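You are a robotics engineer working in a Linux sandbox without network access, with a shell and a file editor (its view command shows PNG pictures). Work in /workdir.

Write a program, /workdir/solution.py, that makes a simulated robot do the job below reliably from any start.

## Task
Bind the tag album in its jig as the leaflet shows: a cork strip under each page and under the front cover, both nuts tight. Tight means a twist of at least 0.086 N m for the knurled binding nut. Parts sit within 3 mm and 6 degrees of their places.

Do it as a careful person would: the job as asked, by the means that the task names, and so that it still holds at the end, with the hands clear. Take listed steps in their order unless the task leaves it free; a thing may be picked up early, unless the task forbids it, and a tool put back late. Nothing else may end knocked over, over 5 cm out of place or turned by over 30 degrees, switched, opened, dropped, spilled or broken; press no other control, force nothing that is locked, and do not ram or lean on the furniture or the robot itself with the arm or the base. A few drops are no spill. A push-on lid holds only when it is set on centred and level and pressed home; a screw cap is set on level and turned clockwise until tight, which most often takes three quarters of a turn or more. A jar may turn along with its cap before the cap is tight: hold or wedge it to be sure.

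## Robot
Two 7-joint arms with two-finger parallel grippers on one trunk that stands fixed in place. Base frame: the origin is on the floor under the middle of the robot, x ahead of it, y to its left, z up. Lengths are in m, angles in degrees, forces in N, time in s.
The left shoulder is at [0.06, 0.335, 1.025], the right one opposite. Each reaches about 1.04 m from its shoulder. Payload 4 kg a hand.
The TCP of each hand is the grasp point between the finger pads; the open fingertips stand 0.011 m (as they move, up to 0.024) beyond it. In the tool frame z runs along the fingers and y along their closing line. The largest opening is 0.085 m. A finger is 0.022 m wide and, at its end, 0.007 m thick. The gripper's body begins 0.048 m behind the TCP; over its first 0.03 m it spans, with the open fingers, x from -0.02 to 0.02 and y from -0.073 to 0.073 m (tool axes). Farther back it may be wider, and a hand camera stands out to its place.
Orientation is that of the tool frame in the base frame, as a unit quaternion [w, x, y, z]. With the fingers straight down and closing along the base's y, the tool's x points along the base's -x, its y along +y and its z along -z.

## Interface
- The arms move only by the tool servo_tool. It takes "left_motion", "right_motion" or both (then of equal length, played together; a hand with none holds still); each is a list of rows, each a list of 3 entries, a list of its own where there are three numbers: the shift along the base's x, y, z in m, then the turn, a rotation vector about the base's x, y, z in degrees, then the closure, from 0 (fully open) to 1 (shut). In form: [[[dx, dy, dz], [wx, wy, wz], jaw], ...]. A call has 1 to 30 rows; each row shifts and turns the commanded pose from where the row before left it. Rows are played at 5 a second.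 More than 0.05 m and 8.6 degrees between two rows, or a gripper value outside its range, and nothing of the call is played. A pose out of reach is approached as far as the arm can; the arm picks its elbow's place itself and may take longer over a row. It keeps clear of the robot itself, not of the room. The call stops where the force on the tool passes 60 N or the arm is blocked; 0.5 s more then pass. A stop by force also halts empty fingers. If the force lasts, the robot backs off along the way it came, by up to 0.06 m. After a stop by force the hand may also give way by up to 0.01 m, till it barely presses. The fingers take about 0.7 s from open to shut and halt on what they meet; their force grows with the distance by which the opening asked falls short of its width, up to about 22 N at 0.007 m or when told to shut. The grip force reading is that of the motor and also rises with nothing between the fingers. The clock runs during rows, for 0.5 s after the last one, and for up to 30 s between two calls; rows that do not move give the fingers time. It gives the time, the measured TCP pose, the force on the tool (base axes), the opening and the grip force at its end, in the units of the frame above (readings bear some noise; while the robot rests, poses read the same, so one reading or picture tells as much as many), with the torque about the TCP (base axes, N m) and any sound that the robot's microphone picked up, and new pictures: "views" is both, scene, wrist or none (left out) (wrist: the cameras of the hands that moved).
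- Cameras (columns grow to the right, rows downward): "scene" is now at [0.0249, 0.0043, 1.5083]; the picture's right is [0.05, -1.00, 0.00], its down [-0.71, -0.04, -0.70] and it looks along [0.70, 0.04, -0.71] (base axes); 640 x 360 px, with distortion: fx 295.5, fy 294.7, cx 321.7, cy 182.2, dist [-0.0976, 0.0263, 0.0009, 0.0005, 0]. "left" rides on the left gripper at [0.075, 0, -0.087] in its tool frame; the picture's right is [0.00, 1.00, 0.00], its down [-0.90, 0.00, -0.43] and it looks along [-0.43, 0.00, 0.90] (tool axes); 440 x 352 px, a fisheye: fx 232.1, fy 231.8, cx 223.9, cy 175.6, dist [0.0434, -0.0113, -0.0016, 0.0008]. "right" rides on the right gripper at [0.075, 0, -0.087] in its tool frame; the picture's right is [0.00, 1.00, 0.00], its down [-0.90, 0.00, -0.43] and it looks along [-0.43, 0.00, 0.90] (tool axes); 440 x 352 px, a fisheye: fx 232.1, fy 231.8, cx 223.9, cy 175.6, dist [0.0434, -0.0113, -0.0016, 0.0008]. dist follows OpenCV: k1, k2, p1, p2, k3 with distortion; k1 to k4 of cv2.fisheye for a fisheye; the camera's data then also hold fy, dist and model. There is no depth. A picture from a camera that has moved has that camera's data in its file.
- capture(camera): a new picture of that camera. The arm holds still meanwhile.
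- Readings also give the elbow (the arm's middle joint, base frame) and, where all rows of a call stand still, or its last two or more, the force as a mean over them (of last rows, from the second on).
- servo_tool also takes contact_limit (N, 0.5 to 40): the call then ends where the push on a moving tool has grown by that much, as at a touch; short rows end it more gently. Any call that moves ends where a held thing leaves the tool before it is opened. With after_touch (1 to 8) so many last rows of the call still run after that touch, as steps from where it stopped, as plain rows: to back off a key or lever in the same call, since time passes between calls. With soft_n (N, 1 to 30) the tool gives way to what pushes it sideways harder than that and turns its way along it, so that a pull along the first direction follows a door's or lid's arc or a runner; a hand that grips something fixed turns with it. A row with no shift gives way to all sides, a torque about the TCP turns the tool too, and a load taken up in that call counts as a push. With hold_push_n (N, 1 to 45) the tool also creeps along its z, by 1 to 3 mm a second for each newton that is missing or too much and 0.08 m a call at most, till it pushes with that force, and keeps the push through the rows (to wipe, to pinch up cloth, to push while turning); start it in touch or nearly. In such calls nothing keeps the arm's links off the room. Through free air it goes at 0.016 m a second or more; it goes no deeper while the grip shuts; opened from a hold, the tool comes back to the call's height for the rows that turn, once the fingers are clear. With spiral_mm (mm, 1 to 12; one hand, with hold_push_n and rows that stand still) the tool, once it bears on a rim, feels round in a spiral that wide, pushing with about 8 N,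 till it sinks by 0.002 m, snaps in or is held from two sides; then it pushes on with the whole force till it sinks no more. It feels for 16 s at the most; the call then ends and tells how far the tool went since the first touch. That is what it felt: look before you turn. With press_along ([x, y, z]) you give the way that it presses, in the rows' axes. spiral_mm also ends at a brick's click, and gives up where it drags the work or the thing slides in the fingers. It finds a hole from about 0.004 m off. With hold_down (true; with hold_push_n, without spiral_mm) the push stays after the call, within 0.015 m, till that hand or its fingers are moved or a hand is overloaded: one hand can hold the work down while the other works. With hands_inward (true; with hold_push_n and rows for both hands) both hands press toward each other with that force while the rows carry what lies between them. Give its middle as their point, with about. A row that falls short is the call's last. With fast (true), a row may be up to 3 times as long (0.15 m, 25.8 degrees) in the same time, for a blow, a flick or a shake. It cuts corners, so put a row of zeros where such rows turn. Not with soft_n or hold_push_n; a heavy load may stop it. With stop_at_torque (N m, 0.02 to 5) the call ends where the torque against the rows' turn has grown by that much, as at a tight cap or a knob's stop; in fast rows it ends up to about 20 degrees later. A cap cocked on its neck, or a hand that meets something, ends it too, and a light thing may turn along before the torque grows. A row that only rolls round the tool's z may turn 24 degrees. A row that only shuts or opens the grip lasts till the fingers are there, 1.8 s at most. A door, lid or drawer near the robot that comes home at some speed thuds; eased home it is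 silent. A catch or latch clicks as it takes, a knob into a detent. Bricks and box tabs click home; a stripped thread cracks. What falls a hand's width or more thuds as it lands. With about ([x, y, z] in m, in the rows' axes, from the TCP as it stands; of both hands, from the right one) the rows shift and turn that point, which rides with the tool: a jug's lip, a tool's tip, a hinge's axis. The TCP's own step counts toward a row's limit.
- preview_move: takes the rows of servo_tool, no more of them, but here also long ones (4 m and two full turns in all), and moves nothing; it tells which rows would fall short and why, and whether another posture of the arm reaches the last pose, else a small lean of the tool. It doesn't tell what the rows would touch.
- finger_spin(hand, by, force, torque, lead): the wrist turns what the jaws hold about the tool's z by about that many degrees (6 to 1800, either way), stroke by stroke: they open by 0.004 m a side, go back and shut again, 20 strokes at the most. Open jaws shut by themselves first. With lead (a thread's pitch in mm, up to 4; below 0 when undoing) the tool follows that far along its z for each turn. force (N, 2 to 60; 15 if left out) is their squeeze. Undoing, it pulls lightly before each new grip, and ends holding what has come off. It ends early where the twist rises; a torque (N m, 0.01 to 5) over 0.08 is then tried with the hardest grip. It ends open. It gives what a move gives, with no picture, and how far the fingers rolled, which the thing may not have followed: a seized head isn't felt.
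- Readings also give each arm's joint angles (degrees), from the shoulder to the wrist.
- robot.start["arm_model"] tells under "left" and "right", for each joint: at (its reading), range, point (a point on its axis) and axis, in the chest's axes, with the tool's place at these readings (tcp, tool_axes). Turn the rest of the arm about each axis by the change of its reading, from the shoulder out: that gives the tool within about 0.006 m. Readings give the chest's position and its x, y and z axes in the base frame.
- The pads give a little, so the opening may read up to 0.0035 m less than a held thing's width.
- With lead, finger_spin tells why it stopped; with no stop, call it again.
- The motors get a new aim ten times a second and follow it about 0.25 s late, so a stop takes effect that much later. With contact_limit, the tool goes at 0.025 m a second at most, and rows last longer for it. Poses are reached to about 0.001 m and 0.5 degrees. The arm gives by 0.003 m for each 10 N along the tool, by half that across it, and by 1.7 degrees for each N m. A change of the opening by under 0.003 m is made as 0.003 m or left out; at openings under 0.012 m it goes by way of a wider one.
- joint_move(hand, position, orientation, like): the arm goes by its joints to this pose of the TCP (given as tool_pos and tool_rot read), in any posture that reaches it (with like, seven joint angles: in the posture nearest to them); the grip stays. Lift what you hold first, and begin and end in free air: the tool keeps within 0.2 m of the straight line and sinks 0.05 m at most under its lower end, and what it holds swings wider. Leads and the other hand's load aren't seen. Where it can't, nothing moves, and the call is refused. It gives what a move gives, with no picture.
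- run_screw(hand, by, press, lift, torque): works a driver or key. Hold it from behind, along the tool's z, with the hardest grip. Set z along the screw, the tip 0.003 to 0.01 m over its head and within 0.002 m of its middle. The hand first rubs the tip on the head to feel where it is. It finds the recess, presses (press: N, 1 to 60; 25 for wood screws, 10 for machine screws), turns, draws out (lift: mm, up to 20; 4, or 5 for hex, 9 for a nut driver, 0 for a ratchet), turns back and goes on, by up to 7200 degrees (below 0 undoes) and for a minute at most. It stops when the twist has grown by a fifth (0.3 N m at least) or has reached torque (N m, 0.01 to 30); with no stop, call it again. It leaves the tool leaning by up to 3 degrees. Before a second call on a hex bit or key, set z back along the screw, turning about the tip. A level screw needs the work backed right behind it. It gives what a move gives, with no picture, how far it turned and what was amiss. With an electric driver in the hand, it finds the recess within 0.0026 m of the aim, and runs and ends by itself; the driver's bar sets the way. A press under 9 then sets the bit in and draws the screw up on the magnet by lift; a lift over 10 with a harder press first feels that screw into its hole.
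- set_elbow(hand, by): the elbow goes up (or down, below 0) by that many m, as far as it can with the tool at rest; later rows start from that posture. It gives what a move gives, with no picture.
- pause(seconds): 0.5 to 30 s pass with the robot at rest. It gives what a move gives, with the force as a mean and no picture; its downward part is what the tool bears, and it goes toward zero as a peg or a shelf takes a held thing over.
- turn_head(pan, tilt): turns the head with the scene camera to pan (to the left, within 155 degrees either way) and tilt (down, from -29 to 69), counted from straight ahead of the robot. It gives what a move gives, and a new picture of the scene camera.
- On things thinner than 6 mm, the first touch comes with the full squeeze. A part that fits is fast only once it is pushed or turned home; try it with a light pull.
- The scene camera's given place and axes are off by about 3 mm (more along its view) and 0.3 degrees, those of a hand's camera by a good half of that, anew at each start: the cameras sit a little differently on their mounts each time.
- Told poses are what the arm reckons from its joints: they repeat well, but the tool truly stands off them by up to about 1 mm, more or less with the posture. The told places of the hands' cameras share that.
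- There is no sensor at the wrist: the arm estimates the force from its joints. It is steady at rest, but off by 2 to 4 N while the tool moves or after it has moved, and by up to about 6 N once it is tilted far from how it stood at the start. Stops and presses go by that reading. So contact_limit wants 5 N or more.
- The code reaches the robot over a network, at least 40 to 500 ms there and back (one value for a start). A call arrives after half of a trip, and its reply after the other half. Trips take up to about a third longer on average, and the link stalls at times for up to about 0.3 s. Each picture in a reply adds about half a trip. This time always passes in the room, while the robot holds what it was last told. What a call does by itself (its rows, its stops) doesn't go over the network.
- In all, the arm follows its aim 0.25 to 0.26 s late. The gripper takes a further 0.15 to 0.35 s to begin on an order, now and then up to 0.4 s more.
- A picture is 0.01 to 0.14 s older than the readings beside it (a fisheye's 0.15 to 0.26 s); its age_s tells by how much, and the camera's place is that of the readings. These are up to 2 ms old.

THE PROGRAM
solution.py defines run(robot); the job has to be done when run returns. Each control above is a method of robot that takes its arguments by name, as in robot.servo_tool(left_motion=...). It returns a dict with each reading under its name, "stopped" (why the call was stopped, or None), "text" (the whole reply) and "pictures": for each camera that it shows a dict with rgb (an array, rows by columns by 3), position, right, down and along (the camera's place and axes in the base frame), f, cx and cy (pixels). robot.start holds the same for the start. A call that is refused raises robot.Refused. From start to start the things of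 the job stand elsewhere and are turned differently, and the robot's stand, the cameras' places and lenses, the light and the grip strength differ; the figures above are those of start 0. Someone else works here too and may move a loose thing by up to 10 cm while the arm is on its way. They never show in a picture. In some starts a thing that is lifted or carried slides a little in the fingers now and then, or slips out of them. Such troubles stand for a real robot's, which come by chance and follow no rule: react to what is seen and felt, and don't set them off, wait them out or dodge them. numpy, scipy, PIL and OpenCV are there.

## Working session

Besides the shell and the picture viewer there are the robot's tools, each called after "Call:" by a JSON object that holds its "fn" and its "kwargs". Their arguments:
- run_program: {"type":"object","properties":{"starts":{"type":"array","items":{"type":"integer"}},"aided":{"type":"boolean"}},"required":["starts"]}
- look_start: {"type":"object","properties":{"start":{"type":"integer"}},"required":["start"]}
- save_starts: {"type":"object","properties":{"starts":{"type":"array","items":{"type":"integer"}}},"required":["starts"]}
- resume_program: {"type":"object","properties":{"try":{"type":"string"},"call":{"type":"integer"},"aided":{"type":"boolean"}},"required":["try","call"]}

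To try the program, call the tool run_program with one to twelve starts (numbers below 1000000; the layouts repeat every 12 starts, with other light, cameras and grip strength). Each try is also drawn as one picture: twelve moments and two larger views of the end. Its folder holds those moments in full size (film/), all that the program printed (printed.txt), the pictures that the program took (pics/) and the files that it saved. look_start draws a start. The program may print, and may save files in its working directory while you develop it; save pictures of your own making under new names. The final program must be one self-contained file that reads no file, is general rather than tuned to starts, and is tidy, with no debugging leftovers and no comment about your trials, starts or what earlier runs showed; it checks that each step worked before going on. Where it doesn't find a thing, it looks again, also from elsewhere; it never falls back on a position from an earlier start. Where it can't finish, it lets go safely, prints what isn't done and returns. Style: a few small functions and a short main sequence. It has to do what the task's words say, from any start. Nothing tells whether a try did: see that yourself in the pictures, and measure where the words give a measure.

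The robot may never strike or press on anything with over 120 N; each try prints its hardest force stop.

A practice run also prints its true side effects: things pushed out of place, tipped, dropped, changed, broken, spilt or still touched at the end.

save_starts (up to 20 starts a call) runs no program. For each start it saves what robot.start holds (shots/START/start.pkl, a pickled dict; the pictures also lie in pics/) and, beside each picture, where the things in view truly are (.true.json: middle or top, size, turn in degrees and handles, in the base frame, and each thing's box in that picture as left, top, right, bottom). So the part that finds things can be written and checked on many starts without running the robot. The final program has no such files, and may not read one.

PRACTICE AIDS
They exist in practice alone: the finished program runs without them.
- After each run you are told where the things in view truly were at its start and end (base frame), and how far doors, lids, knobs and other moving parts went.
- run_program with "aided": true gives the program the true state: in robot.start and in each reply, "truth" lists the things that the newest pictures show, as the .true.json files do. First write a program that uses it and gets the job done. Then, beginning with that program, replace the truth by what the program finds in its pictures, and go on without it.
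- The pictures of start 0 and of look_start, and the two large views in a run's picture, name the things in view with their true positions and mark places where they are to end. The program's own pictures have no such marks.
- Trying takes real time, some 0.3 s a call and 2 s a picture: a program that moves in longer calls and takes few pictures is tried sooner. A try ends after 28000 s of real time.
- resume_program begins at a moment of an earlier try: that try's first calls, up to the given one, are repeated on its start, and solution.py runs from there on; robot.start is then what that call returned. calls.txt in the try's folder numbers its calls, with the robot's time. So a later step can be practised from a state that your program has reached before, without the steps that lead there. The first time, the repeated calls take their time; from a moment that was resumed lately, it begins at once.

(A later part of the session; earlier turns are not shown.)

Call:
{"fn": "run_program", "kwargs": {"starts": [55,56,57,58,59,60,61,62,63,64,65,66], "aided": false}}

```text
start 55: the program ran to its end; ended at 1123 s after 479 calls; force stops 0; side effects: none; picture: runs/044_start55/film.png
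truly, at the start (base frame, m): cork strip middle [0.702, -0.204, 0.812], turned -13.0 degrees; green page middle [0.708, 0.299, 0.814], turned 172.0 degrees; cork strip middle [0.692, -0.247, 0.812], turned -13.0 degrees; pink page middle [0.684, 0.131, 0.814], turned 172.0 degrees; cork strip middle [0.683, -0.291, 0.812], turned -13.0 degrees; brown front cover middle [0.696, 0.215, 0.811], turned 172.0 degrees; knurled binding nut middle [0.628, -0.118, 0.806], turned 145.0 degrees; knurled binding nut middle [0.654, -0.052, 0.806], turned -79.0 degrees; blue back cover middle [0.725, -0.04, 0.835], turned -90.0 degrees; binding jig middle [0.725, -0.04, 0.811], turned -90.0 degrees
truly, at the end (base frame, m): cork strip middle [0.746, -0.051, 0.823], turned 91.0 degrees; green page middle [0.727, -0.041, 0.829], turned -89.0 degrees; cork strip middle [0.746, -0.05, 0.831], turned 91.0 degrees; pink page middle [0.727, -0.041, 0.837], turned -90.0 degrees; cork strip middle [0.747, -0.05, 0.839], turned 90.0 degrees; brown front cover middle [0.726, -0.041, 0.843], turned -89.0 degrees; knurled binding nut middle [0.747, -0.091, 0.851], turned 178.0 degrees; knurled binding nut middle [0.746, -0.011, 0.851], turned 177.0 degrees; strip rest middle [0.692, -0.247, 0.805], turned -103.0 degrees; page rest middle [0.696, 0.215, 0.805], turned -98.0 degrees; blue back cover middle [0.726, -0.041, 0.835], turned -89.0 degrees; binding jig middle [0.726, -0.041, 0.811], turned -90.0 degrees; album leaflet middle [0.884, -0.021, 0.94], turned -91.0 degrees; sheet of pink paper middle [0.47, -0.68, 0.76], its own corners [[0.366, -0.605, 0.76], [0.374, -0.765, 0.76], [0.574, -0.755, 0.76], [0.566, -0.595, 0.76]], 100% lying open; middle left small parts cabinet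 drawer middle [0.825, -0.655, 0.897], slid to 0.0 (shut 0.0, open 0.125); top left small parts cabinet drawer middle [0.825, -0.655, 0.994], slid to 0.0 (shut 0.0, open 0.125)
truly, parts that move: middle left small parts cabinet drawer slides from 0 (shut) to 125 (open) mm: 0 at the start, 0 to 0 on the way, 0 at the end; top left small parts cabinet drawer slides from 0 (shut) to 125 (open) mm: 0 at the start, 0 to 0 on the way, 0 at the end; right low cupboard door turns from 0 (shut) to 108 (open) degrees: 0 at the start, 0 to 0 on the way, 0 at the end; left low cupboard door turns from 0 (shut) to 108 (open) degrees: 0 at the start, 0 to 0 on the way, 0 at the end; bottom left small parts cabinet drawer slides from 0 (shut) to 125 (open) mm: 0 at the start, 0 to 0 on the way, 0 at the end
The album is bound and both nuts are tight.

start 56: the program ran to its end; ended at 1302 s after 480 calls; force stops 0; side effects: none; picture: runs/044_start56/film.png
truly, at the start (base frame, m): cork strip middle [0.715, -0.172, 0.812], turned 38.0 degrees; green page middle [0.741, 0.318, 0.814], turned -180.0 degrees; cork strip middle [0.742, -0.207, 0.812], turned 38.0 degrees; pink page middle [0.742, 0.148, 0.814], turned -180.0 degrees; cork strip middle [0.77, -0.243, 0.812], turned 38.0 degrees; brown front cover middle [0.742, 0.233, 0.811], turned -180.0 degrees; knurled binding nut middle [0.664, -0.001, 0.806], turned 61.0 degrees; knurled binding nut middle [0.667, -0.053, 0.806], turned -16.0 degrees; page rest middle [0.742, 0.233, 0.805], turned -90.0 degrees; blue back cover middle [0.775, 0.01, 0.835], turned -90.0 degrees; binding jig middle [0.775, 0.01, 0.811], turned -90.0 degrees
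truly, at the end (base frame, m): cork strip middle [0.796, -0.001, 0.823], turned 90.0 degrees; green page middle [0.776, 0.008, 0.829], turned -90.0 degrees; cork strip middle [0.796, -0.001, 0.831], turned 90.0 degrees; pink page middle [0.776, 0.009, 0.837], turned -90.0 degrees; brown front cover middle [0.776, 0.009, 0.843], turned -90.0 degrees; knurled binding nut middle [0.796, 0.039, 0.851], turned -63.0 degrees; knurled binding nut middle [0.796, -0.041, 0.851], turned 30.0 degrees; page rest middle [0.742, 0.233, 0.805], turned -90.0 degrees; strip rest middle [0.742, -0.207, 0.805], turned -52.0 degrees; sheet of pink paper middle [0.52, -0.63, 0.76], its own corners [[0.416, -0.555, 0.76], [0.424, -0.715, 0.76], [0.624, -0.705, 0.76], [0.616, -0.545, 0.76]], 100% lying open; blue back cover middle [0.776, 0.009, 0.835], turned -90.0 degrees; binding jig middle [0.776, 0.009, 0.811], turned -90.0 degrees; middle left small parts cabinet drawer middle [0.875, -0.605, 0.897], slid to 0.0 (shut 0.0, open 0.125); top left small parts cabinet drawer middle [0.875, -0.605, 0.994], slid to 0.0 (shut 0.0, open 0.125)
truly, parts that move: middle left small parts cabinet drawer slides from 0 (shut) to 125 (open) mm: 0 at the start, 0 to 0 on the way, 0 at the end; top left small parts cabinet drawer slides from 0 (shut) to 125 (open) mm: 0 at the start, 0 to 0 on the way, 0 at the end; right low cupboard door turns from 0 (shut) to 108 (open) degrees: 0 at the start, 0 to 0 on the way, 0 at the end; left low cupboard door turns from 0 (shut) to 108 (open) degrees: 0 at the start, 0 to 0 on the way, 0 at the end; bottom left small parts cabinet drawer slides from 0 (shut) to 125 (open) mm: 0 at the start, 0 to 0 on the way, 0 at the end
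The album is bound and both nuts are tight.

start 57: the program ran to its end; ended at 1108 s after 674 calls; force stops 0; side effects: none; picture: runs/044_start57/film.png
truly, at the start (base frame, m): cork strip middle [0.625, -0.15, 0.812], turned -14.0 degrees; green page middle [0.628, 0.338, 0.814], turned 174.0 degrees; cork strip middle [0.614, -0.194, 0.812], turned -14.0 degrees; pink page middle [0.609, 0.169, 0.814], turned 174.0 degrees; cork strip middle [0.603, -0.237, 0.812], turned -14.0 degrees; brown front cover middle [0.619, 0.253, 0.811], turned 174.0 degrees; knurled binding nut middle [0.596, 0.045, 0.806], turned 40.0 degrees; knurled binding nut middle [0.588, -0.022, 0.806], turned 123.0 degrees; strip rest middle [0.614, -0.194, 0.805], turned -104.0 degrees; page rest middle [0.619, 0.253, 0.805], turned -96.0 degrees; blue back cover middle [0.675, 0.01, 0.835], turned -90.0 degrees; binding jig middle [0.675, 0.01, 0.811], turned -90.0 degrees; sheet of pink paper middle [0.42, -0.63, 0.76], its own corners [[0.316, -0.555, 0.76], [0.324, -0.715, 0.76], [0.524, -0.705, 0.76], [0.516, -0.545, 0.76]], 100% lying open; top left small parts cabinet drawer middle [0.775, -0.604, 0.994], slid to 0.0 (shut 0.0, open 0.125)
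truly, at the end (base frame, m): cork strip middle [0.696, 0.007, 0.823], turned 91.0 degrees; green page middle [0.677, 0.016, 0.829], turned -89.0 degrees; cork strip middle [0.696, 0.006, 0.831], turned 91.0 degrees; pink page middle [0.676, 0.016, 0.837], turned -90.0 degrees; cork strip middle [0.695, 0.007, 0.848], turned 88.0 degrees; brown front cover middle [0.611, 0.142, 0.81], turned -156.0 degrees; knurled binding nut middle [0.578, 0.046, 0.806], turned 41.0 degrees; knurled binding nut middle [0.588, -0.022, 0.806], turned 123.0 degrees; page rest middle [0.611, 0.268, 0.805], turned -99.0 degrees; strip rest middle [0.614, -0.194, 0.805], turned -104.0 degrees; blue back cover middle [0.676, 0.016, 0.835], turned -89.0 degrees; binding jig middle [0.676, 0.016, 0.811], turned -89.0 degrees; middle left small parts cabinet drawer middle [0.775, -0.604, 0.897], slid to 0.0 (shut 0.0, open 0.125); album leaflet middle [0.826, -0.004, 0.94], turned -94.0 degrees; bottom left small parts cabinet drawer middle [0.775, -0.604, 0.8], slid to 0.0 (shut 0.0, open 0.125); sheet of pink paper middle [0.42, -0.63, 0.76], its own corners [[0.316, -0.555, 0.76], [0.324, -0.715, 0.76], [0.524, -0.705, 0.76], [0.516, -0.545, 0.76]], 100% lying open
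truly, parts that move: top left small parts cabinet drawer slides from 0 (shut) to 125 (open) mm: 0 at the start, 0 to 0 on the way, 0 at the end; middle left small parts cabinet drawer slides from 0 (shut) to 125 (open) mm: 0 at the start, 0 to 0 on the way, 0 at the end; bottom left small parts cabinet drawer slides from 0 (shut) to 125 (open) mm: 0 at the start, 0 to 0 on the way, 0 at the end; right low cupboard door turns from 0 (shut) to 108 (open) degrees: 0 at the start, 0 to 0 on the way, 0 at the end; left low cupboard door turns from 0 (shut) to 108 (open) degrees: 0 at the start, 0 to 0 on the way, 0 at the end
Trouble: the front cover slipped out of the fingers.
Trouble: the fingers did not get round the front cover.
Trouble: the fingers did not get round the front cover.
Trouble: the fingers did not get round the front cover.
Trouble: the fingers did not get round the front cover.
Trouble: the fingers did not get round the front cover.
Trouble: the fingers did not get round the front cover.
Trouble: the fingers did not get round the front cover.
Trouble: the fingers did not get round the front cover.
Trouble: the left hand did not arrive: it fell short.
Trouble: the left hand did not arrive: it fell short.
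Not done: adding a front cover; tightening the left nut; tightening the right nut; tightening the left nut.

start 58: the program ran to its end; ended at 1246 s after 493 calls; force stops 0; side effects: none; picture: runs/044_start58/film.png
truly, at the start (base frame, m): cork strip middle [0.705, -0.164, 0.812], turned 6.0 degrees; green page middle [0.754, 0.32, 0.814], turned 175.0 degrees; cork strip middle [0.71, -0.208, 0.812], turned 6.0 degrees; pink page middle [0.74, 0.151, 0.814], turned 175.0 degrees; cork strip middle [0.714, -0.253, 0.812], turned 6.0 degrees; brown front cover middle [0.747, 0.235, 0.811], turned 175.0 degrees; knurled binding nut middle [0.699, -0.073, 0.806], turned -102.0 degrees; knurled binding nut middle [0.671, -0.006, 0.806], turned -99.0 degrees; strip rest middle [0.71, -0.208, 0.805], turned -84.0 degrees
truly, at the end (base frame, m): cork strip middle [0.793, -0.001, 0.823], turned 90.0 degrees; green page middle [0.773, 0.01, 0.829], turned -90.0 degrees; cork strip middle [0.793, 0.0, 0.831], turned 90.0 degrees; pink page middle [0.774, 0.01, 0.837], turned -90.0 degrees; cork strip middle [0.793, 0.0, 0.839], turned 90.0 degrees; brown front cover middle [0.773, 0.01, 0.843], turned -90.0 degrees; knurled binding nut middle [0.793, -0.04, 0.851], turned -57.0 degrees; knurled binding nut middle [0.793, 0.04, 0.851], turned 127.0 degrees; strip rest middle [0.71, -0.208, 0.805], turned -84.0 degrees; page rest middle [0.747, 0.235, 0.805], turned -95.0 degrees; sheet of pink paper middle [0.52, -0.63, 0.76], its own corners [[0.416, -0.555, 0.76], [0.424, -0.715, 0.76], [0.624, -0.705, 0.76], [0.616, -0.545, 0.76]], 100% lying open; blue back cover middle [0.773, 0.01, 0.835], turned -90.0 degrees; binding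 jig middle [0.773, 0.01, 0.811], turned -90.0 degrees; middle left small parts cabinet drawer middle [0.875, -0.605, 0.897], slid to 0.0 (shut 0.0, open 0.125); top left small parts cabinet drawer middle [0.875, -0.605, 0.994], slid to 0.0 (shut 0.0, open 0.125)
truly, parts that move: middle left small parts cabinet drawer slides from 0 (shut) to 125 (open) mm: 0 at the start, 0 to 0 on the way, 0 at the end; top left small parts cabinet drawer slides from 0 (shut) to 125 (open) mm: 0 at the start, 0 to 0 on the way, 0 at the end; right low cupboard door turns from 0 (shut) to 108 (open) degrees: 0 at the start, 0 to 0 on the way, 0 at the end; left low cupboard door turns from 0 (shut) to 108 (open) degrees: 0 at the start, 0 to 0 on the way, 0 at the end; bottom left small parts cabinet drawer slides from 0 (shut) to 125 (open) mm: 0 at the start, 0 to 0 on the way, 0 at the end
The album is bound and both nuts are tight.

start 59: the program ran to its end; ended at 1192 s after 537 calls; force stops 0; side effects: none; picture: runs/044_start59/film.png
truly, at the start (base frame, m): cork strip middle [0.659, -0.192, 0.812], turned 5.0 degrees; green page middle [0.67, 0.277, 0.814], turned -175.0 degrees; cork strip middle [0.662, -0.237, 0.812], turned 5.0 degrees; pink page middle [0.685, 0.108, 0.814], turned -175.0 degrees; cork strip middle [0.666, -0.282, 0.812], turned 5.0 degrees; brown front cover middle [0.678, 0.192, 0.811], turned -175.0 degrees; knurled binding nut middle [0.637, -0.108, 0.806], turned -90.0 degrees; knurled binding nut middle [0.635, -0.023, 0.806], turned 31.0 degrees; strip rest middle [0.662, -0.237, 0.805], turned -85.0 degrees; blue back cover middle [0.725, -0.04, 0.835], turned -90.0 degrees; page rest middle [0.678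, 0.192, 0.805], turned -85.0 degrees; binding jig middle [0.725, -0.04, 0.811], turned -90.0 degrees
truly, at the end (base frame, m): cork strip middle [0.747, -0.049, 0.823], turned 90.0 degrees; green page middle [0.728, -0.039, 0.829], turned -90.0 degrees; cork strip middle [0.747, -0.049, 0.831], turned 90.0 degrees; pink page middle [0.728, -0.039, 0.837], turned -90.0 degrees; cork strip middle [0.748, -0.05, 0.839], turned 90.0 degrees; brown front cover middle [0.728, -0.039, 0.843], turned -90.0 degrees; knurled binding nut middle [0.748, -0.09, 0.851], turned -119.0 degrees; knurled binding nut middle [0.747, -0.01, 0.851], turned -87.0 degrees; strip rest middle [0.662, -0.237, 0.805], turned -85.0 degrees; page rest middle [0.678, 0.192, 0.805], turned -85.0 degrees; blue back cover middle [0.728, -0.04, 0.835], turned -90.0 degrees; binding jig middle [0.727, -0.04, 0.811], turned -90.0 degrees; album leaflet middle [0.874, -0.063, 0.94], turned -94.0 degrees; sheet of pink paper middle [0.47, -0.68, 0.76], its own corners [[0.366, -0.605, 0.76], [0.374, -0.765, 0.76], [0.574, -0.755, 0.76], [0.566, -0.595, 0.76]], 100% lying open; middle left small parts cabinet drawer middle [0.825, -0.655, 0.897], slid to 0.0 (shut 0.0, open 0.125); top left small parts cabinet drawer middle [0.825, -0.655, 0.994], slid to 0.0 (shut 0.0, open 0.125)
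truly, parts that move: middle left small parts cabinet drawer slides from 0 (shut) to 125 (open) mm: 0 at the start, 0 to 0 on the way, 0 at the end; top left small parts cabinet drawer slides from 0 (shut) to 125 (open) mm: 0 at the start, 0 to 0 on the way, 0 at the end; right low cupboard door turns from 0 (shut) to 108 (open) degrees: 0 at the start, 0 to 0 on the way, 0 at the end; left low cupboard door turns from 0 (shut) to 108 (open) degrees: 0 at the start, 0 to 0 on the way, 0 at the end; bottom left small parts cabinet drawer slides from 0 (shut) to 125 (open) mm: 0 at the start, 0 to 0 on the way, 0 at the end
Trouble: the fingers did not get round the nut.
The album is bound and both nuts are tight.

start 60: the program ran to its end; ended at 1255 s after 452 calls; force stops 0; side effects: none; picture: runs/044_start60/film.png
truly, at the start (base frame, m): cork strip middle [0.734, -0.166, 0.812], turned -3.0 degrees; green page middle [0.715, 0.359, 0.814], turned 175.0 degrees; cork strip middle [0.731, -0.211, 0.812], turned -3.0 degrees; pink page middle [0.699, 0.19, 0.814], turned 175.0 degrees; cork strip middle [0.728, -0.256, 0.812], turned -3.0 degrees; brown front cover middle [0.707, 0.274, 0.811], turned 175.0 degrees; knurled binding nut middle [0.633, 0.112, 0.806], turned -16.0 degrees; knurled binding nut middle [0.64, 0.043, 0.806], turned -64.0 degrees; strip rest middle [0.731, -0.211, 0.805], turned -93.0 degrees
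truly, at the end (base frame, m): cork strip middle [0.745, 0.003, 0.823], turned 91.0 degrees; green page middle [0.726, 0.013, 0.829], turned -90.0 degrees; cork strip middle [0.746, 0.003, 0.831], turned 90.0 degrees; pink page middle [0.726, 0.013, 0.837], turned -90.0 degrees; cork strip middle [0.746, 0.002, 0.839], turned 90.0 degrees; brown front cover middle [0.726, 0.013, 0.843], turned -90.0 degrees; knurled binding nut middle [0.745, 0.043, 0.851], turned -144.0 degrees; knurled binding nut middle [0.746, -0.037, 0.851], turned -35.0 degrees; page rest middle [0.707, 0.274, 0.805], turned -95.0 degrees; strip rest middle [0.731, -0.211, 0.805], turned -93.0 degrees; blue back cover middle [0.726, 0.012, 0.835], turned -89.0 degrees; binding jig middle [0.726, 0.013, 0.811], turned -90.0 degrees; sheet of pink paper middle [0.47, -0.63, 0.76], its own corners [[0.366, -0.555, 0.76], [0.374, -0.715, 0.76], [0.574, -0.705, 0.76], [0.566, -0.545, 0.76]], 100% lying open; middle left small parts cabinet drawer middle [0.825, -0.605, 0.897], slid to 0.0 (shut 0.0, open 0.125); top left small parts cabinet drawer middle [0.825, -0.605, 0.994], slid to 0.0 (shut 0.0, open 0.125); album leaflet middle [0.89, 0.047, 0.94], turned -90.0 degrees
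truly, parts that move: middle left small parts cabinet drawer slides from 0 (shut) to 125 (open) mm: 0 at the start, 0 to 0 on the way, 0 at the end; top left small parts cabinet drawer slides from 0 (shut) to 125 (open) mm: 0 at the start, 0 to 0 on the way, 0 at the end; bottom left small parts cabinet drawer slides from 0 (shut) to 125 (open) mm: 0 at the start, 0 to 0 on the way, 0 at the end; right low cupboard door turns from 0 (shut) to 108 (open) degrees: 0 at the start, 0 to 0 on the way, 0 at the end; left low cupboard door turns from 0 (shut) to 108 (open) degrees: 0 at the start, 0 to 0 on the way, 0 at the end
The album is bound and both nuts are tight.

start 61: the program ran to its end; ended at 1206 s after 473 calls; force stops 0; side effects: none; picture: runs/044_start61/film.png
truly, at the start (base frame, m): cork strip middle [0.669, -0.138, 0.812], turned 26.0 degrees; green page middle [0.656, 0.379, 0.814], turned -180.0 degrees; cork strip middle [0.689, -0.178, 0.812], turned 26.0 degrees; pink page middle [0.657, 0.209, 0.814], turned -180.0 degrees; cork strip middle [0.708, -0.219, 0.812], turned 26.0 degrees; brown front cover middle [0.657, 0.294, 0.811], turned -180.0 degrees; knurled binding nut middle [0.639, 0.026, 0.806], turned 30.0 degrees; knurled binding nut middle [0.65, 0.084, 0.806], turned -114.0 degrees; strip rest middle [0.689, -0.178, 0.805], turned -64.0 degrees; page rest middle [0.657, 0.294, 0.805], turned -90.0 degrees; blue back cover middle [0.725, 0.01, 0.835], turned -90.0 degrees; binding jig middle [0.725, 0.01, 0.811], turned -90.0 degrees
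truly, at the end (base frame, m): cork strip middle [0.746, 0.0, 0.823], turned 91.0 degrees; green page middle [0.726, 0.01, 0.829], turned -89.0 degrees; cork strip middle [0.746, 0.0, 0.831], turned 91.0 degrees; pink page middle [0.726, 0.01, 0.837], turned -89.0 degrees; cork strip middle [0.746, 0.0, 0.839], turned 91.0 degrees; brown front cover middle [0.726, 0.01, 0.843], turned -89.0 degrees; knurled binding nut middle [0.746, 0.04, 0.851], turned -93.0 degrees; knurled binding nut middle [0.747, -0.04, 0.851], turned -69.0 degrees; page rest middle [0.657, 0.294, 0.805], turned -90.0 degrees; strip rest middle [0.689, -0.178, 0.805], turned -64.0 degrees; blue back cover middle [0.726, 0.01, 0.835], turned -89.0 degrees; binding jig middle [0.726, 0.01, 0.811], turned -90.0 degrees; sheet of pink paper middle [0.47, -0.63, 0.76], its own corners [[0.366, -0.555, 0.76], [0.374, -0.715, 0.76], [0.574, -0.705, 0.76], [0.566, -0.545, 0.76]], 100% lying open; album leaflet middle [0.879, 0.053, 0.94], turned -86.0 degrees; middle left small parts cabinet drawer middle [0.825, -0.605, 0.897], slid to 0.0 (shut 0.0, open 0.125); top left small parts cabinet drawer middle [0.825, -0.605, 0.994], slid to 0.0 (shut 0.0, open 0.125)
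truly, parts that move: middle left small parts cabinet drawer slides from 0 (shut) to 125 (open) mm: 0 at the start, 0 to 0 on the way, 0 at the end; top left small parts cabinet drawer slides from 0 (shut) to 125 (open) mm: 0 at the start, 0 to 0 on the way, 0 at the end; bottom left small parts cabinet drawer slides from 0 (shut) to 125 (open) mm: 0 at the start, 0 to 0 on the way, 0 at the end; right low cupboard door turns from 0 (shut) to 108 (open) degrees: 0 at the start, 0 to 0 on the way, 0 at the end; left low cupboard door turns from 0 (shut) to 108 (open) degrees: 0 at the start, 0 to 0 on the way, 0 at the end
The album is bound and both nuts are tight.

start 62: the program ran to its end; ended at 1165 s after 470 calls; force stops 0; side effects: none; picture: runs/044_start62/film.png
truly, at the start (base frame, m): cork strip middle [0.664, -0.132, 0.812], turned 13.0 degrees; green page middle [0.706, 0.376, 0.814], turned 172.0 degrees; cork strip middle [0.674, -0.176, 0.812], turned 13.0 degrees; pink page middle [0.682, 0.208, 0.814], turned 172.0 degrees; cork strip middle [0.685, -0.219, 0.812], turned 13.0 degrees; brown front cover middle [0.694, 0.292, 0.811], turned 172.0 degrees; knurled binding nut middle [0.636, -0.062, 0.806], turned -64.0 degrees; knurled binding nut middle [0.656, 0.031, 0.806], turned -81.0 degrees; strip rest middle [0.674, -0.176, 0.805], turned -77.0 degrees; sheet of pink paper middle [0.47, -0.63, 0.76], its own corners [[0.366, -0.555, 0.76], [0.374, -0.715, 0.76], [0.574, -0.705, 0.76], [0.566, -0.545, 0.76]], 100% lying open
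truly, at the end (base frame, m): cork strip middle [0.746, -0.001, 0.823], turned 89.0 degrees; green page middle [0.726, 0.009, 0.829], turned -91.0 degrees; cork strip middle [0.746, -0.001, 0.831], turned 89.0 degrees; pink page middle [0.726, 0.009, 0.837], turned -91.0 degrees; cork strip middle [0.746, -0.001, 0.839], turned 89.0 degrees; brown front cover middle [0.726, 0.009, 0.843], turned -91.0 degrees; knurled binding nut middle [0.746, 0.038, 0.851], turned 172.0 degrees; knurled binding nut middle [0.745, -0.042, 0.851], turned -89.0 degrees; page rest middle [0.694, 0.292, 0.805], turned -98.0 degrees; strip rest middle [0.674, -0.176, 0.805], turned -77.0 degrees; blue back cover middle [0.726, 0.009, 0.835], turned -91.0 degrees; binding jig middle [0.725, 0.009, 0.811], turned -91.0 degrees; sheet of pink paper middle [0.47, -0.63, 0.76], its own corners [[0.366, -0.555, 0.76], [0.374, -0.715, 0.76], [0.574, -0.705, 0.76], [0.566, -0.545, 0.76]], 100% lying open; middle left small parts cabinet drawer middle [0.825, -0.605, 0.897], slid to 0.0 (shut 0.0, open 0.125); top left small parts cabinet drawer middle [0.825, -0.605, 0.994], slid to 0.0 (shut 0.0, open 0.125); album leaflet middle [0.874, 0.019, 0.94], turned -91.0 degrees
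truly, parts that move: middle left small parts cabinet drawer slides from 0 (shut) to 125 (open) mm: 0 at the start, 0 to 0 on the way, 0 at the end; top left small parts cabinet drawer slides from 0 (shut) to 125 (open) mm: 0 at the start, 0 to 0 on the way, 0 at the end; bottom left small parts cabinet drawer slides from 0 (shut) to 125 (open) mm: 0 at the start, 0 to 0 on the way, 0 at the end; right low cupboard door turns from 0 (shut) to 108 (open) degrees: 0 at the start, 0 to 0 on the way, 0 at the end; left low cupboard door turns from 0 (shut) to 108 (open) degrees: 0 at the start, 0 to 0 on the way, 0 at the end
The album is bound and both nuts are tight.

start 63: the program ran to its end; ended at 1153 s after 465 calls; force stops 0; side effects: none; picture: runs/044_start63/film.png
truly, at the start (base frame, m): cork strip middle [0.723, -0.129, 0.812], turned 8.0 degrees; green page middle [0.75, 0.336, 0.814], turned 169.0 degrees; cork strip middle [0.729, -0.174, 0.812], turned 8.0 degrees; pink page middle [0.717, 0.169, 0.814], turned 169.0 degrees; cork strip middle [0.735, -0.218, 0.812], turned 8.0 degrees; brown front cover middle [0.734, 0.253, 0.811], turned 169.0 degrees; knurled binding nut middle [0.7, 0.037, 0.806], turned -109.0 degrees; knurled binding nut middle [0.664, -0.037, 0.806], turned -74.0 degrees; page rest middle [0.734, 0.253, 0.805], turned -101.0 degrees; blue back cover middle [0.775, 0.01, 0.835], turned -90.0 degrees; binding jig middle [0.775, 0.01, 0.811], turned -90.0 degrees; strip rest middle [0.729, -0.174, 0.805], turned -82.0 degrees
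truly, at the end (base frame, m): cork strip middle [0.791, 0.0, 0.823], turned 90.0 degrees; green page middle [0.771, 0.01, 0.829], turned -90.0 degrees; cork strip middle [0.791, -0.001, 0.831], turned 90.0 degrees; pink page middle [0.771, 0.01, 0.837], turned -90.0 degrees; brown front cover middle [0.771, 0.01, 0.843], turned -90.0 degrees; knurled binding nut middle [0.792, 0.04, 0.851], turned 125.0 degrees; knurled binding nut middle [0.791, -0.04, 0.851], turned -78.0 degrees; page rest middle [0.734, 0.253, 0.805], turned -101.0 degrees; strip rest middle [0.729, -0.174, 0.805], turned -82.0 degrees; sheet of pink paper middle [0.52, -0.63, 0.76], its own corners [[0.416, -0.555, 0.76], [0.424, -0.715, 0.76], [0.624, -0.705, 0.76], [0.616, -0.545, 0.76]], 100% lying open; blue back cover middle [0.772, 0.01, 0.835], turned -90.0 degrees; binding jig middle [0.772, 0.01, 0.811], turned -90.0 degrees; album leaflet middle [0.943, 0.087, 0.94], turned -90.0 degrees; middle left small parts cabinet drawer middle [0.875, -0.605, 0.897], slid to 0.0 (shut 0.0, open 0.125); top left small parts cabinet drawer middle [0.875, -0.605, 0.994], slid to 0.0 (shut 0.0, open 0.125)
truly, parts that move: middle left small parts cabinet drawer slides from 0 (shut) to 125 (open) mm: 0 at the start, 0 to 0 on the way, 0 at the end; top left small parts cabinet drawer slides from 0 (shut) to 125 (open) mm: 0 at the start, 0 to 0 on the way, 0 at the end; right low cupboard door turns from 0 (shut) to 108 (open) degrees: 0 at the start, 0 to 0 on the way, 0 at the end; left low cupboard door turns from 0 (shut) to 108 (open) degrees: 0 at the start, 0 to 0 on the way, 0 at the end; bottom left small parts cabinet drawer slides from 0 (shut) to 125 (open) mm: 0 at the start, 0 to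 0 on the way, 0 at the end
The album is bound and both nuts are tight.

start 64: the program ran to its end; ended at 1224 s after 572 calls; force stops 0; side effects: none; picture: runs/044_start64/film.png
truly, at the start (base frame, m): cork strip middle [0.657, -0.173, 0.812], turned 5.0 degrees; green page middle [0.691, 0.327, 0.814], turned 174.0 degrees; cork strip middle [0.661, -0.218, 0.812], turned 5.0 degrees; pink page middle [0.674, 0.158, 0.814], turned 174.0 degrees; cork strip middle [0.665, -0.263, 0.812], turned 5.0 degrees; brown front cover middle [0.682, 0.242, 0.811], turned 174.0 degrees; knurled binding nut middle [0.647, 0.011, 0.806], turned -88.0 degrees; knurled binding nut middle [0.647, -0.028, 0.806], turned -38.0 degrees; strip rest middle [0.661, -0.218, 0.805], turned -85.0 degrees; page rest middle [0.682, 0.242, 0.805], turned -96.0 degrees; blue back cover middle [0.725, -0.04, 0.835], turned -90.0 degrees; binding jig middle [0.725, -0.04, 0.811], turned -90.0 degrees
truly, at the end (base frame, m): cork strip middle [0.745, -0.051, 0.823], turned 90.0 degrees; green page middle [0.725, -0.041, 0.829], turned -90.0 degrees; cork strip middle [0.745, -0.051, 0.831], turned 90.0 degrees; pink page middle [0.725, -0.041, 0.837], turned -90.0 degrees; cork strip middle [0.745, -0.051, 0.839], turned 90.0 degrees; brown front cover middle [0.725, -0.041, 0.843], turned -90.0 degrees; knurled binding nut middle [0.745, -0.011, 0.851], turned 144.0 degrees; knurled binding nut middle [0.746, -0.091, 0.851], turned -28.0 degrees; strip rest middle [0.661, -0.218, 0.805], turned -85.0 degrees; page rest middle [0.682, 0.242, 0.805], turned -96.0 degrees; blue back cover middle [0.725, -0.041, 0.835], turned -89.0 degrees; binding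 jig middle [0.725, -0.041, 0.811], turned -89.0 degrees; album leaflet middle [0.879, -0.024, 0.94], turned -88.0 degrees; sheet of pink paper middle [0.47, -0.68, 0.76], its own corners [[0.366, -0.605, 0.76], [0.374, -0.765, 0.76], [0.574, -0.755, 0.76], [0.566, -0.595, 0.76]], 100% lying open; middle left small parts cabinet drawer middle [0.825, -0.655, 0.897], slid to 0.0 (shut 0.0, open 0.125); top left small parts cabinet drawer middle [0.825, -0.655, 0.994], slid to 0.0 (shut 0.0, open 0.125)
truly, parts that move: middle left small parts cabinet drawer slides from 0 (shut) to 125 (open) mm: 0 at the start, 0 to 0 on the way, 0 at the end; top left small parts cabinet drawer slides from 0 (shut) to 125 (open) mm: 0 at the start, 0 to 0 on the way, 0 at the end; right low cupboard door turns from 0 (shut) to 108 (open) degrees: 0 at the start, 0 to 0 on the way, 0 at the end; left low cupboard door turns from 0 (shut) to 108 (open) degrees: 0 at the start, 0 to 0 on the way, 0 at the end; bottom left small parts cabinet drawer slides from 0 (shut) to 125 (open) mm: 0 at the start, 0 to 0 on the way, 0 at the end
Trouble: the cork strip slipped out of the fingers.
Trouble: the cork strip slipped out of the fingers.
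The album is bound and both nuts are tight.

start 65: the program ran to its end; ended at 1111 s after 443 calls; force stops 0; side effects: none; picture: runs/044_start65/film.png
truly, at the start (base frame, m): cork strip middle [0.629, -0.18, 0.812], turned 20.0 degrees; green page middle [0.616, 0.321, 0.814], turned 178.0 degrees; cork strip middle [0.644, -0.222, 0.812], turned 20.0 degrees; pink page middle [0.611, 0.151, 0.814], turned 178.0 degrees; cork strip middle [0.66, -0.265, 0.812], turned 20.0 degrees; brown front cover middle [0.614, 0.236, 0.811], turned 178.0 degrees; knurled binding nut middle [0.69, 0.091, 0.806], turned 22.0 degrees; knurled binding nut middle [0.576, -0.092, 0.806], turned -78.0 degrees; strip rest middle [0.644, -0.222, 0.805], turned -70.0 degrees; blue back cover middle [0.675, -0.04, 0.835], turned -90.0 degrees; binding jig middle [0.675, -0.04, 0.811], turned -90.0 degrees; page rest middle [0.614, 0.236, 0.805], turned -92.0 degrees
truly, at the end (base frame, m): cork strip middle [0.697, -0.045, 0.823], turned 90.0 degrees; green page middle [0.677, -0.035, 0.829], turned -89.0 degrees; cork strip middle [0.697, -0.045, 0.831], turned 90.0 degrees; pink page middle [0.677, -0.035, 0.837], turned -89.0 degrees; cork strip middle [0.697, -0.045, 0.839], turned 91.0 degrees; brown front cover middle [0.677, -0.035, 0.843], turned -89.0 degrees; knurled binding nut middle [0.696, -0.005, 0.851], turned -72.0 degrees; knurled binding nut middle [0.697, -0.085, 0.851], turned -61.0 degrees; page rest middle [0.614, 0.236, 0.805], turned -92.0 degrees; strip rest middle [0.644, -0.222, 0.805], turned -70.0 degrees; blue back cover middle [0.677, -0.035, 0.835], turned -89.0 degrees; binding jig middle [0.676, -0.035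, 0.811], turned -90.0 degrees; album leaflet middle [0.822, -0.06, 0.94], turned -88.0 degrees; middle left small parts cabinet drawer middle [0.775, -0.654, 0.897], slid to 0.0 (shut 0.0, open 0.125); top left small parts cabinet drawer middle [0.775, -0.654, 0.994], slid to 0.0 (shut 0.0, open 0.125); bottom left small parts cabinet drawer middle [0.775, -0.654, 0.8], slid to 0.0 (shut 0.0, open 0.125)
truly, parts that move: middle left small parts cabinet drawer slides from 0 (shut) to 125 (open) mm: 0 at the start, 0 to 0 on the way, 0 at the end; top left small parts cabinet drawer slides from 0 (shut) to 125 (open) mm: 0 at the start, 0 to 0 on the way, 0 at the end; bottom left small parts cabinet drawer slides from 0 (shut) to 125 (open) mm: 0 at the start, 0 to 0 on the way, 0 at the end; right low cupboard door turns from 0 (shut) to 108 (open) degrees: 0 at the start, 0 to 0 on the way, 0 at the end; left low cupboard door turns from 0 (shut) to 108 (open) degrees: 0 at the start, 0 to 0 on the way, 0 at the end
The album is bound and both nuts are tight.

start 66: the program ran to its end; ended at 1160 s after 508 calls; force stops 0; side effects: none; picture: runs/044_start66/film.png
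truly, at the start (base frame, m): cork strip middle [0.73, -0.16, 0.812], turned -13.0 degrees; green page middle [0.753, 0.354, 0.814], turned 167.0 degrees; cork strip middle [0.72, -0.203, 0.812], turned -13.0 degrees; pink page middle [0.714, 0.189, 0.814], turned 167.0 degrees; cork strip middle [0.71, -0.247, 0.812], turned -13.0 degrees; brown front cover middle [0.733, 0.272, 0.811], turned 167.0 degrees; knurled binding nut middle [0.684, 0.087, 0.806], turned -87.0 degrees; knurled binding nut middle [0.678, -0.089, 0.806], turned -102.0 degrees; page rest middle [0.733, 0.272, 0.805], turned -103.0 degrees; blue back cover middle [0.775, 0.01, 0.835], turned -90.0 degrees; binding jig middle [0.775, 0.01, 0.811], turned -90.0 degrees
truly, at the end (base frame, m): cork strip middle [0.791, 0.001, 0.823], turned 91.0 degrees; green page middle [0.771, 0.01, 0.829], turned -89.0 degrees; cork strip middle [0.791, 0.0, 0.831], turned 91.0 degrees; pink page middle [0.771, 0.01, 0.837], turned -89.0 degrees; brown front cover middle [0.771, 0.01, 0.843], turned -89.0 degrees; knurled binding nut middle [0.791, 0.041, 0.851], turned 147.0 degrees; knurled binding nut middle [0.792, -0.039, 0.851], turned -55.0 degrees; page rest middle [0.733, 0.272, 0.805], turned -103.0 degrees; strip rest middle [0.72, -0.203, 0.805], turned -103.0 degrees; sheet of pink paper middle [0.52, -0.63, 0.76], its own corners [[0.416, -0.555, 0.76], [0.424, -0.715, 0.76], [0.624, -0.705, 0.76], [0.616, -0.545, 0.76]], 100% lying open; blue back cover middle [0.771, 0.01, 0.835], turned -89.0 degrees; binding jig middle [0.771, 0.011, 0.811], turned -89.0 degrees; middle left small parts cabinet drawer middle [0.875, -0.605, 0.897], slid to 0.0 (shut 0.0, open 0.125); top left small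 parts cabinet drawer middle [0.875, -0.605, 0.994], slid to 0.0 (shut 0.0, open 0.125); album leaflet middle [0.921, 0.021, 0.94], turned -93.0 degrees
truly, parts that move: middle left small parts cabinet drawer slides from 0 (shut) to 125 (open) mm: 0 at the start, 0 to 0 on the way, 0 at the end; top left small parts cabinet drawer slides from 0 (shut) to 125 (open) mm: 0 at the start, 0 to 0 on the way, 0 at the end; right low cupboard door turns from 0 (shut) to 108 (open) degrees: 0 at the start, 0 to 0 on the way, 0 at the end; left low cupboard door turns from 0 (shut) to 108 (open) degrees: 0 at the start, 0 to 0 on the way, 0 at the end
Trouble: the nut is not where it was.
The album is bound and both nuts are tight.
```

```bash
cd /workdir; cmp solution.py dev/final_v12.py && echo same; python3 - <<'E'
import cv2, numpy as np, glob
fs=sorted(glob.glob('runs/044_start57/pics/*_left.png'))
fs=[f for f in fs if int(f.split('/')[-1][:3])>=320]
print([f.split('/')[-1][:3] for f in fs])
pick=fs[:8]+fs[8::max(1,(len(fs)-8)//8)][:8]
ims=[]
for f in pick:
    im=cv2.imread(f); cv2.putText(im,f.split('/')[-1][:3],(5,25),0,.8,(0,255,255),2); ims.append(im)
while len(ims)%4: ims.append(ims[0]*0)
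cv2.imwrite('/tmp/a.png',np.vstack([np.hstack(ims[i:i+4]) for i in range(0,len(ims),4)]))
E
```

```text
same
['331', '335', '348', '351', '363', '367', '371', '390', '393', '405', '409', '413', '432', '435', '446', '451', '455', '474', '477', '488', '492', '496', '515', '518', '530', '534', '538', '557', '560', '571', '575', '579', '598', '601', '612', '617', '621', '639', '642', '654', '658', '662', '681', '684', '695', '703', '706']
```

View /tmp/a.png

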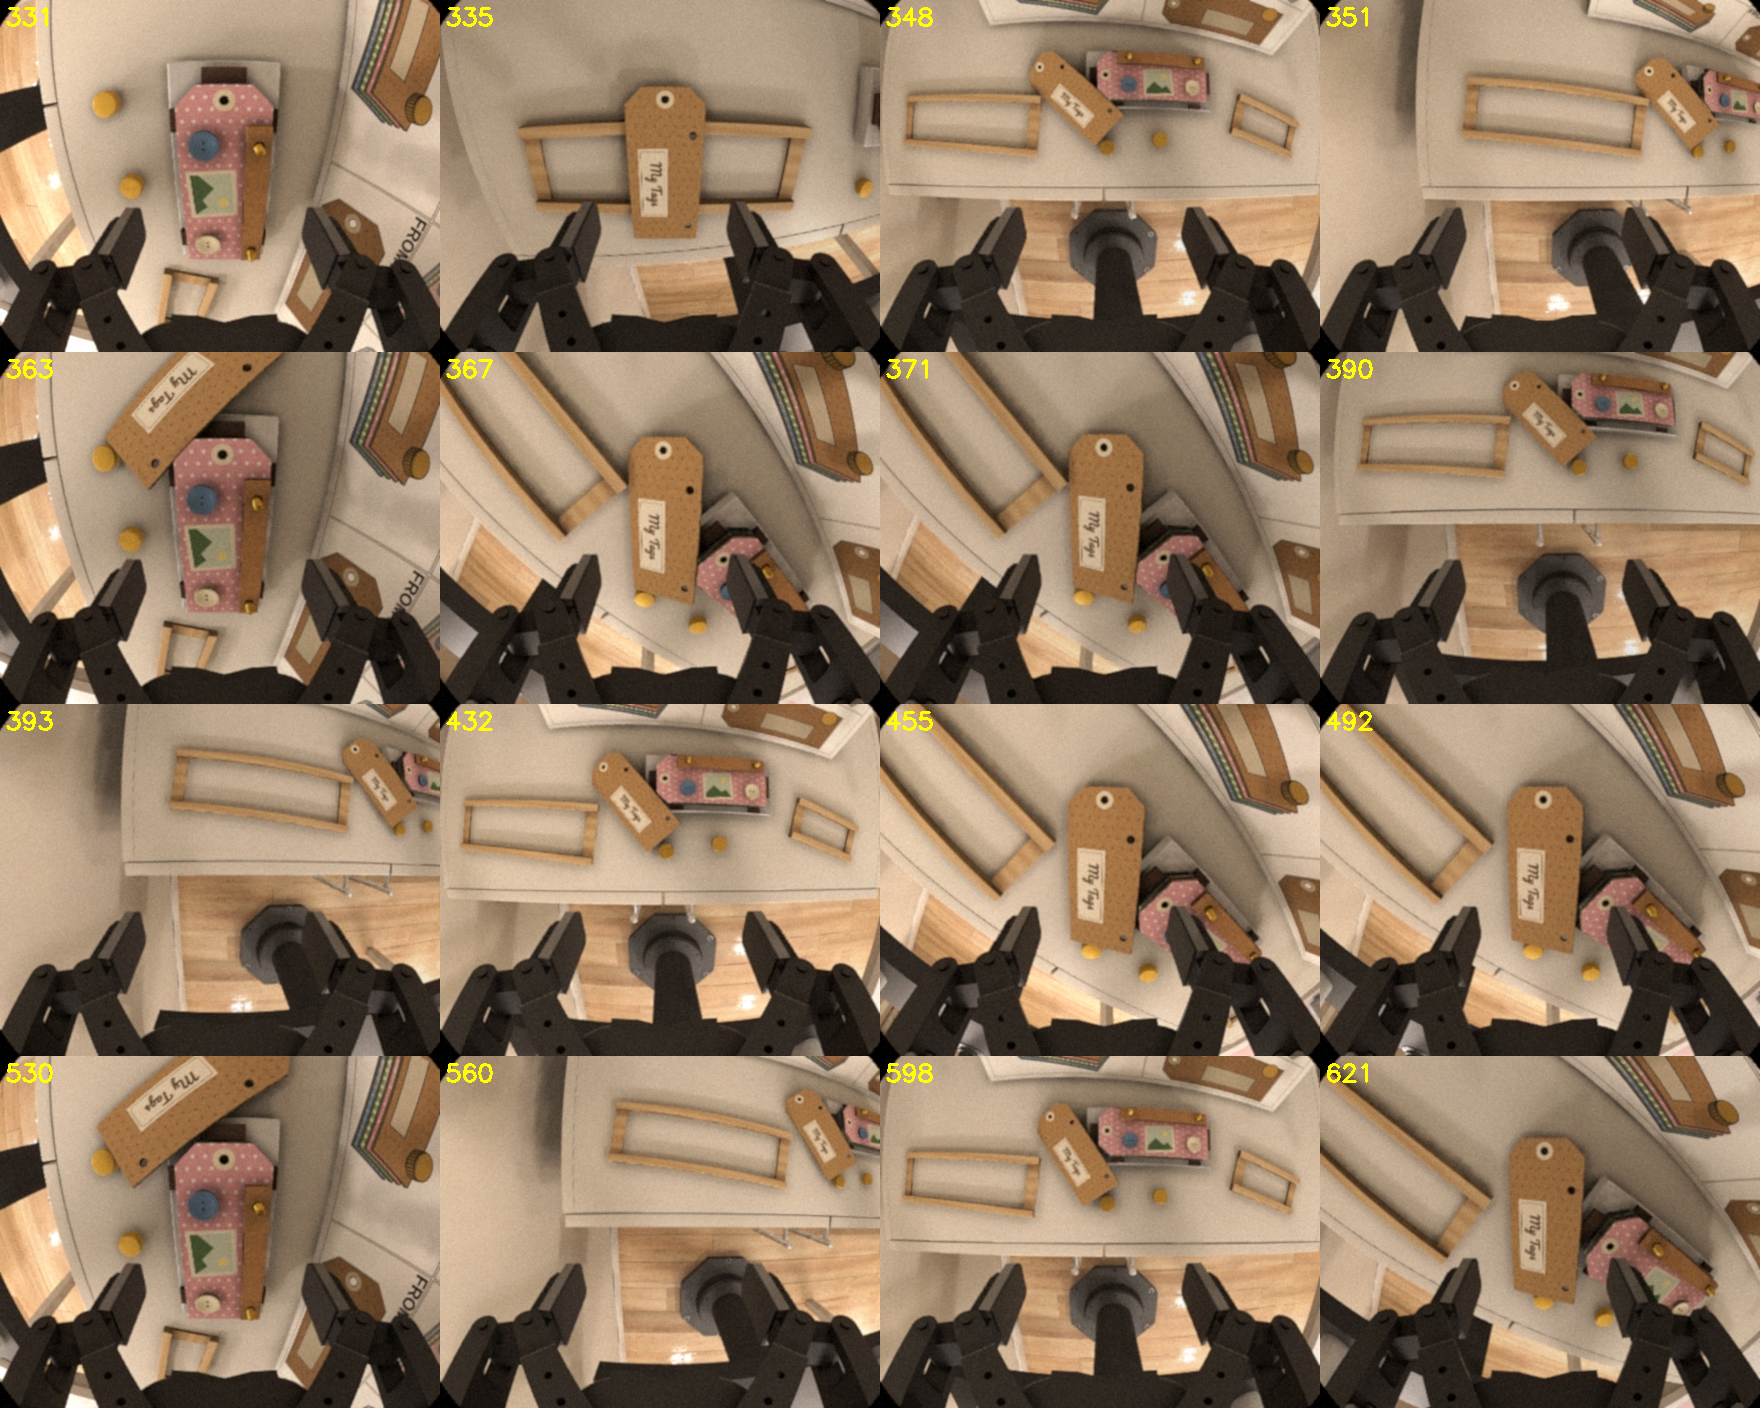

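View /workdir/runs/044_start66/film.png

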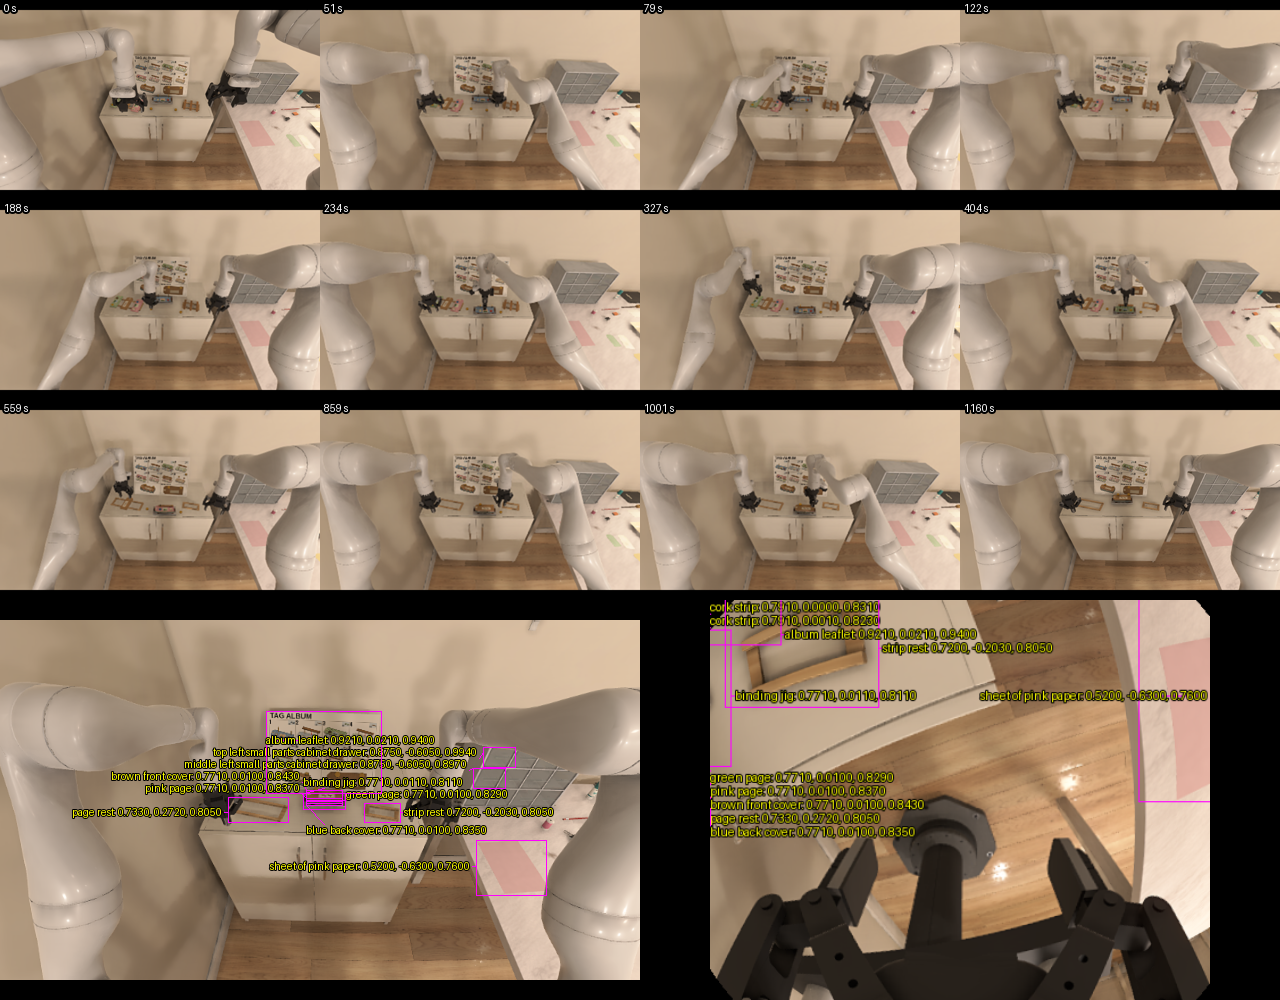

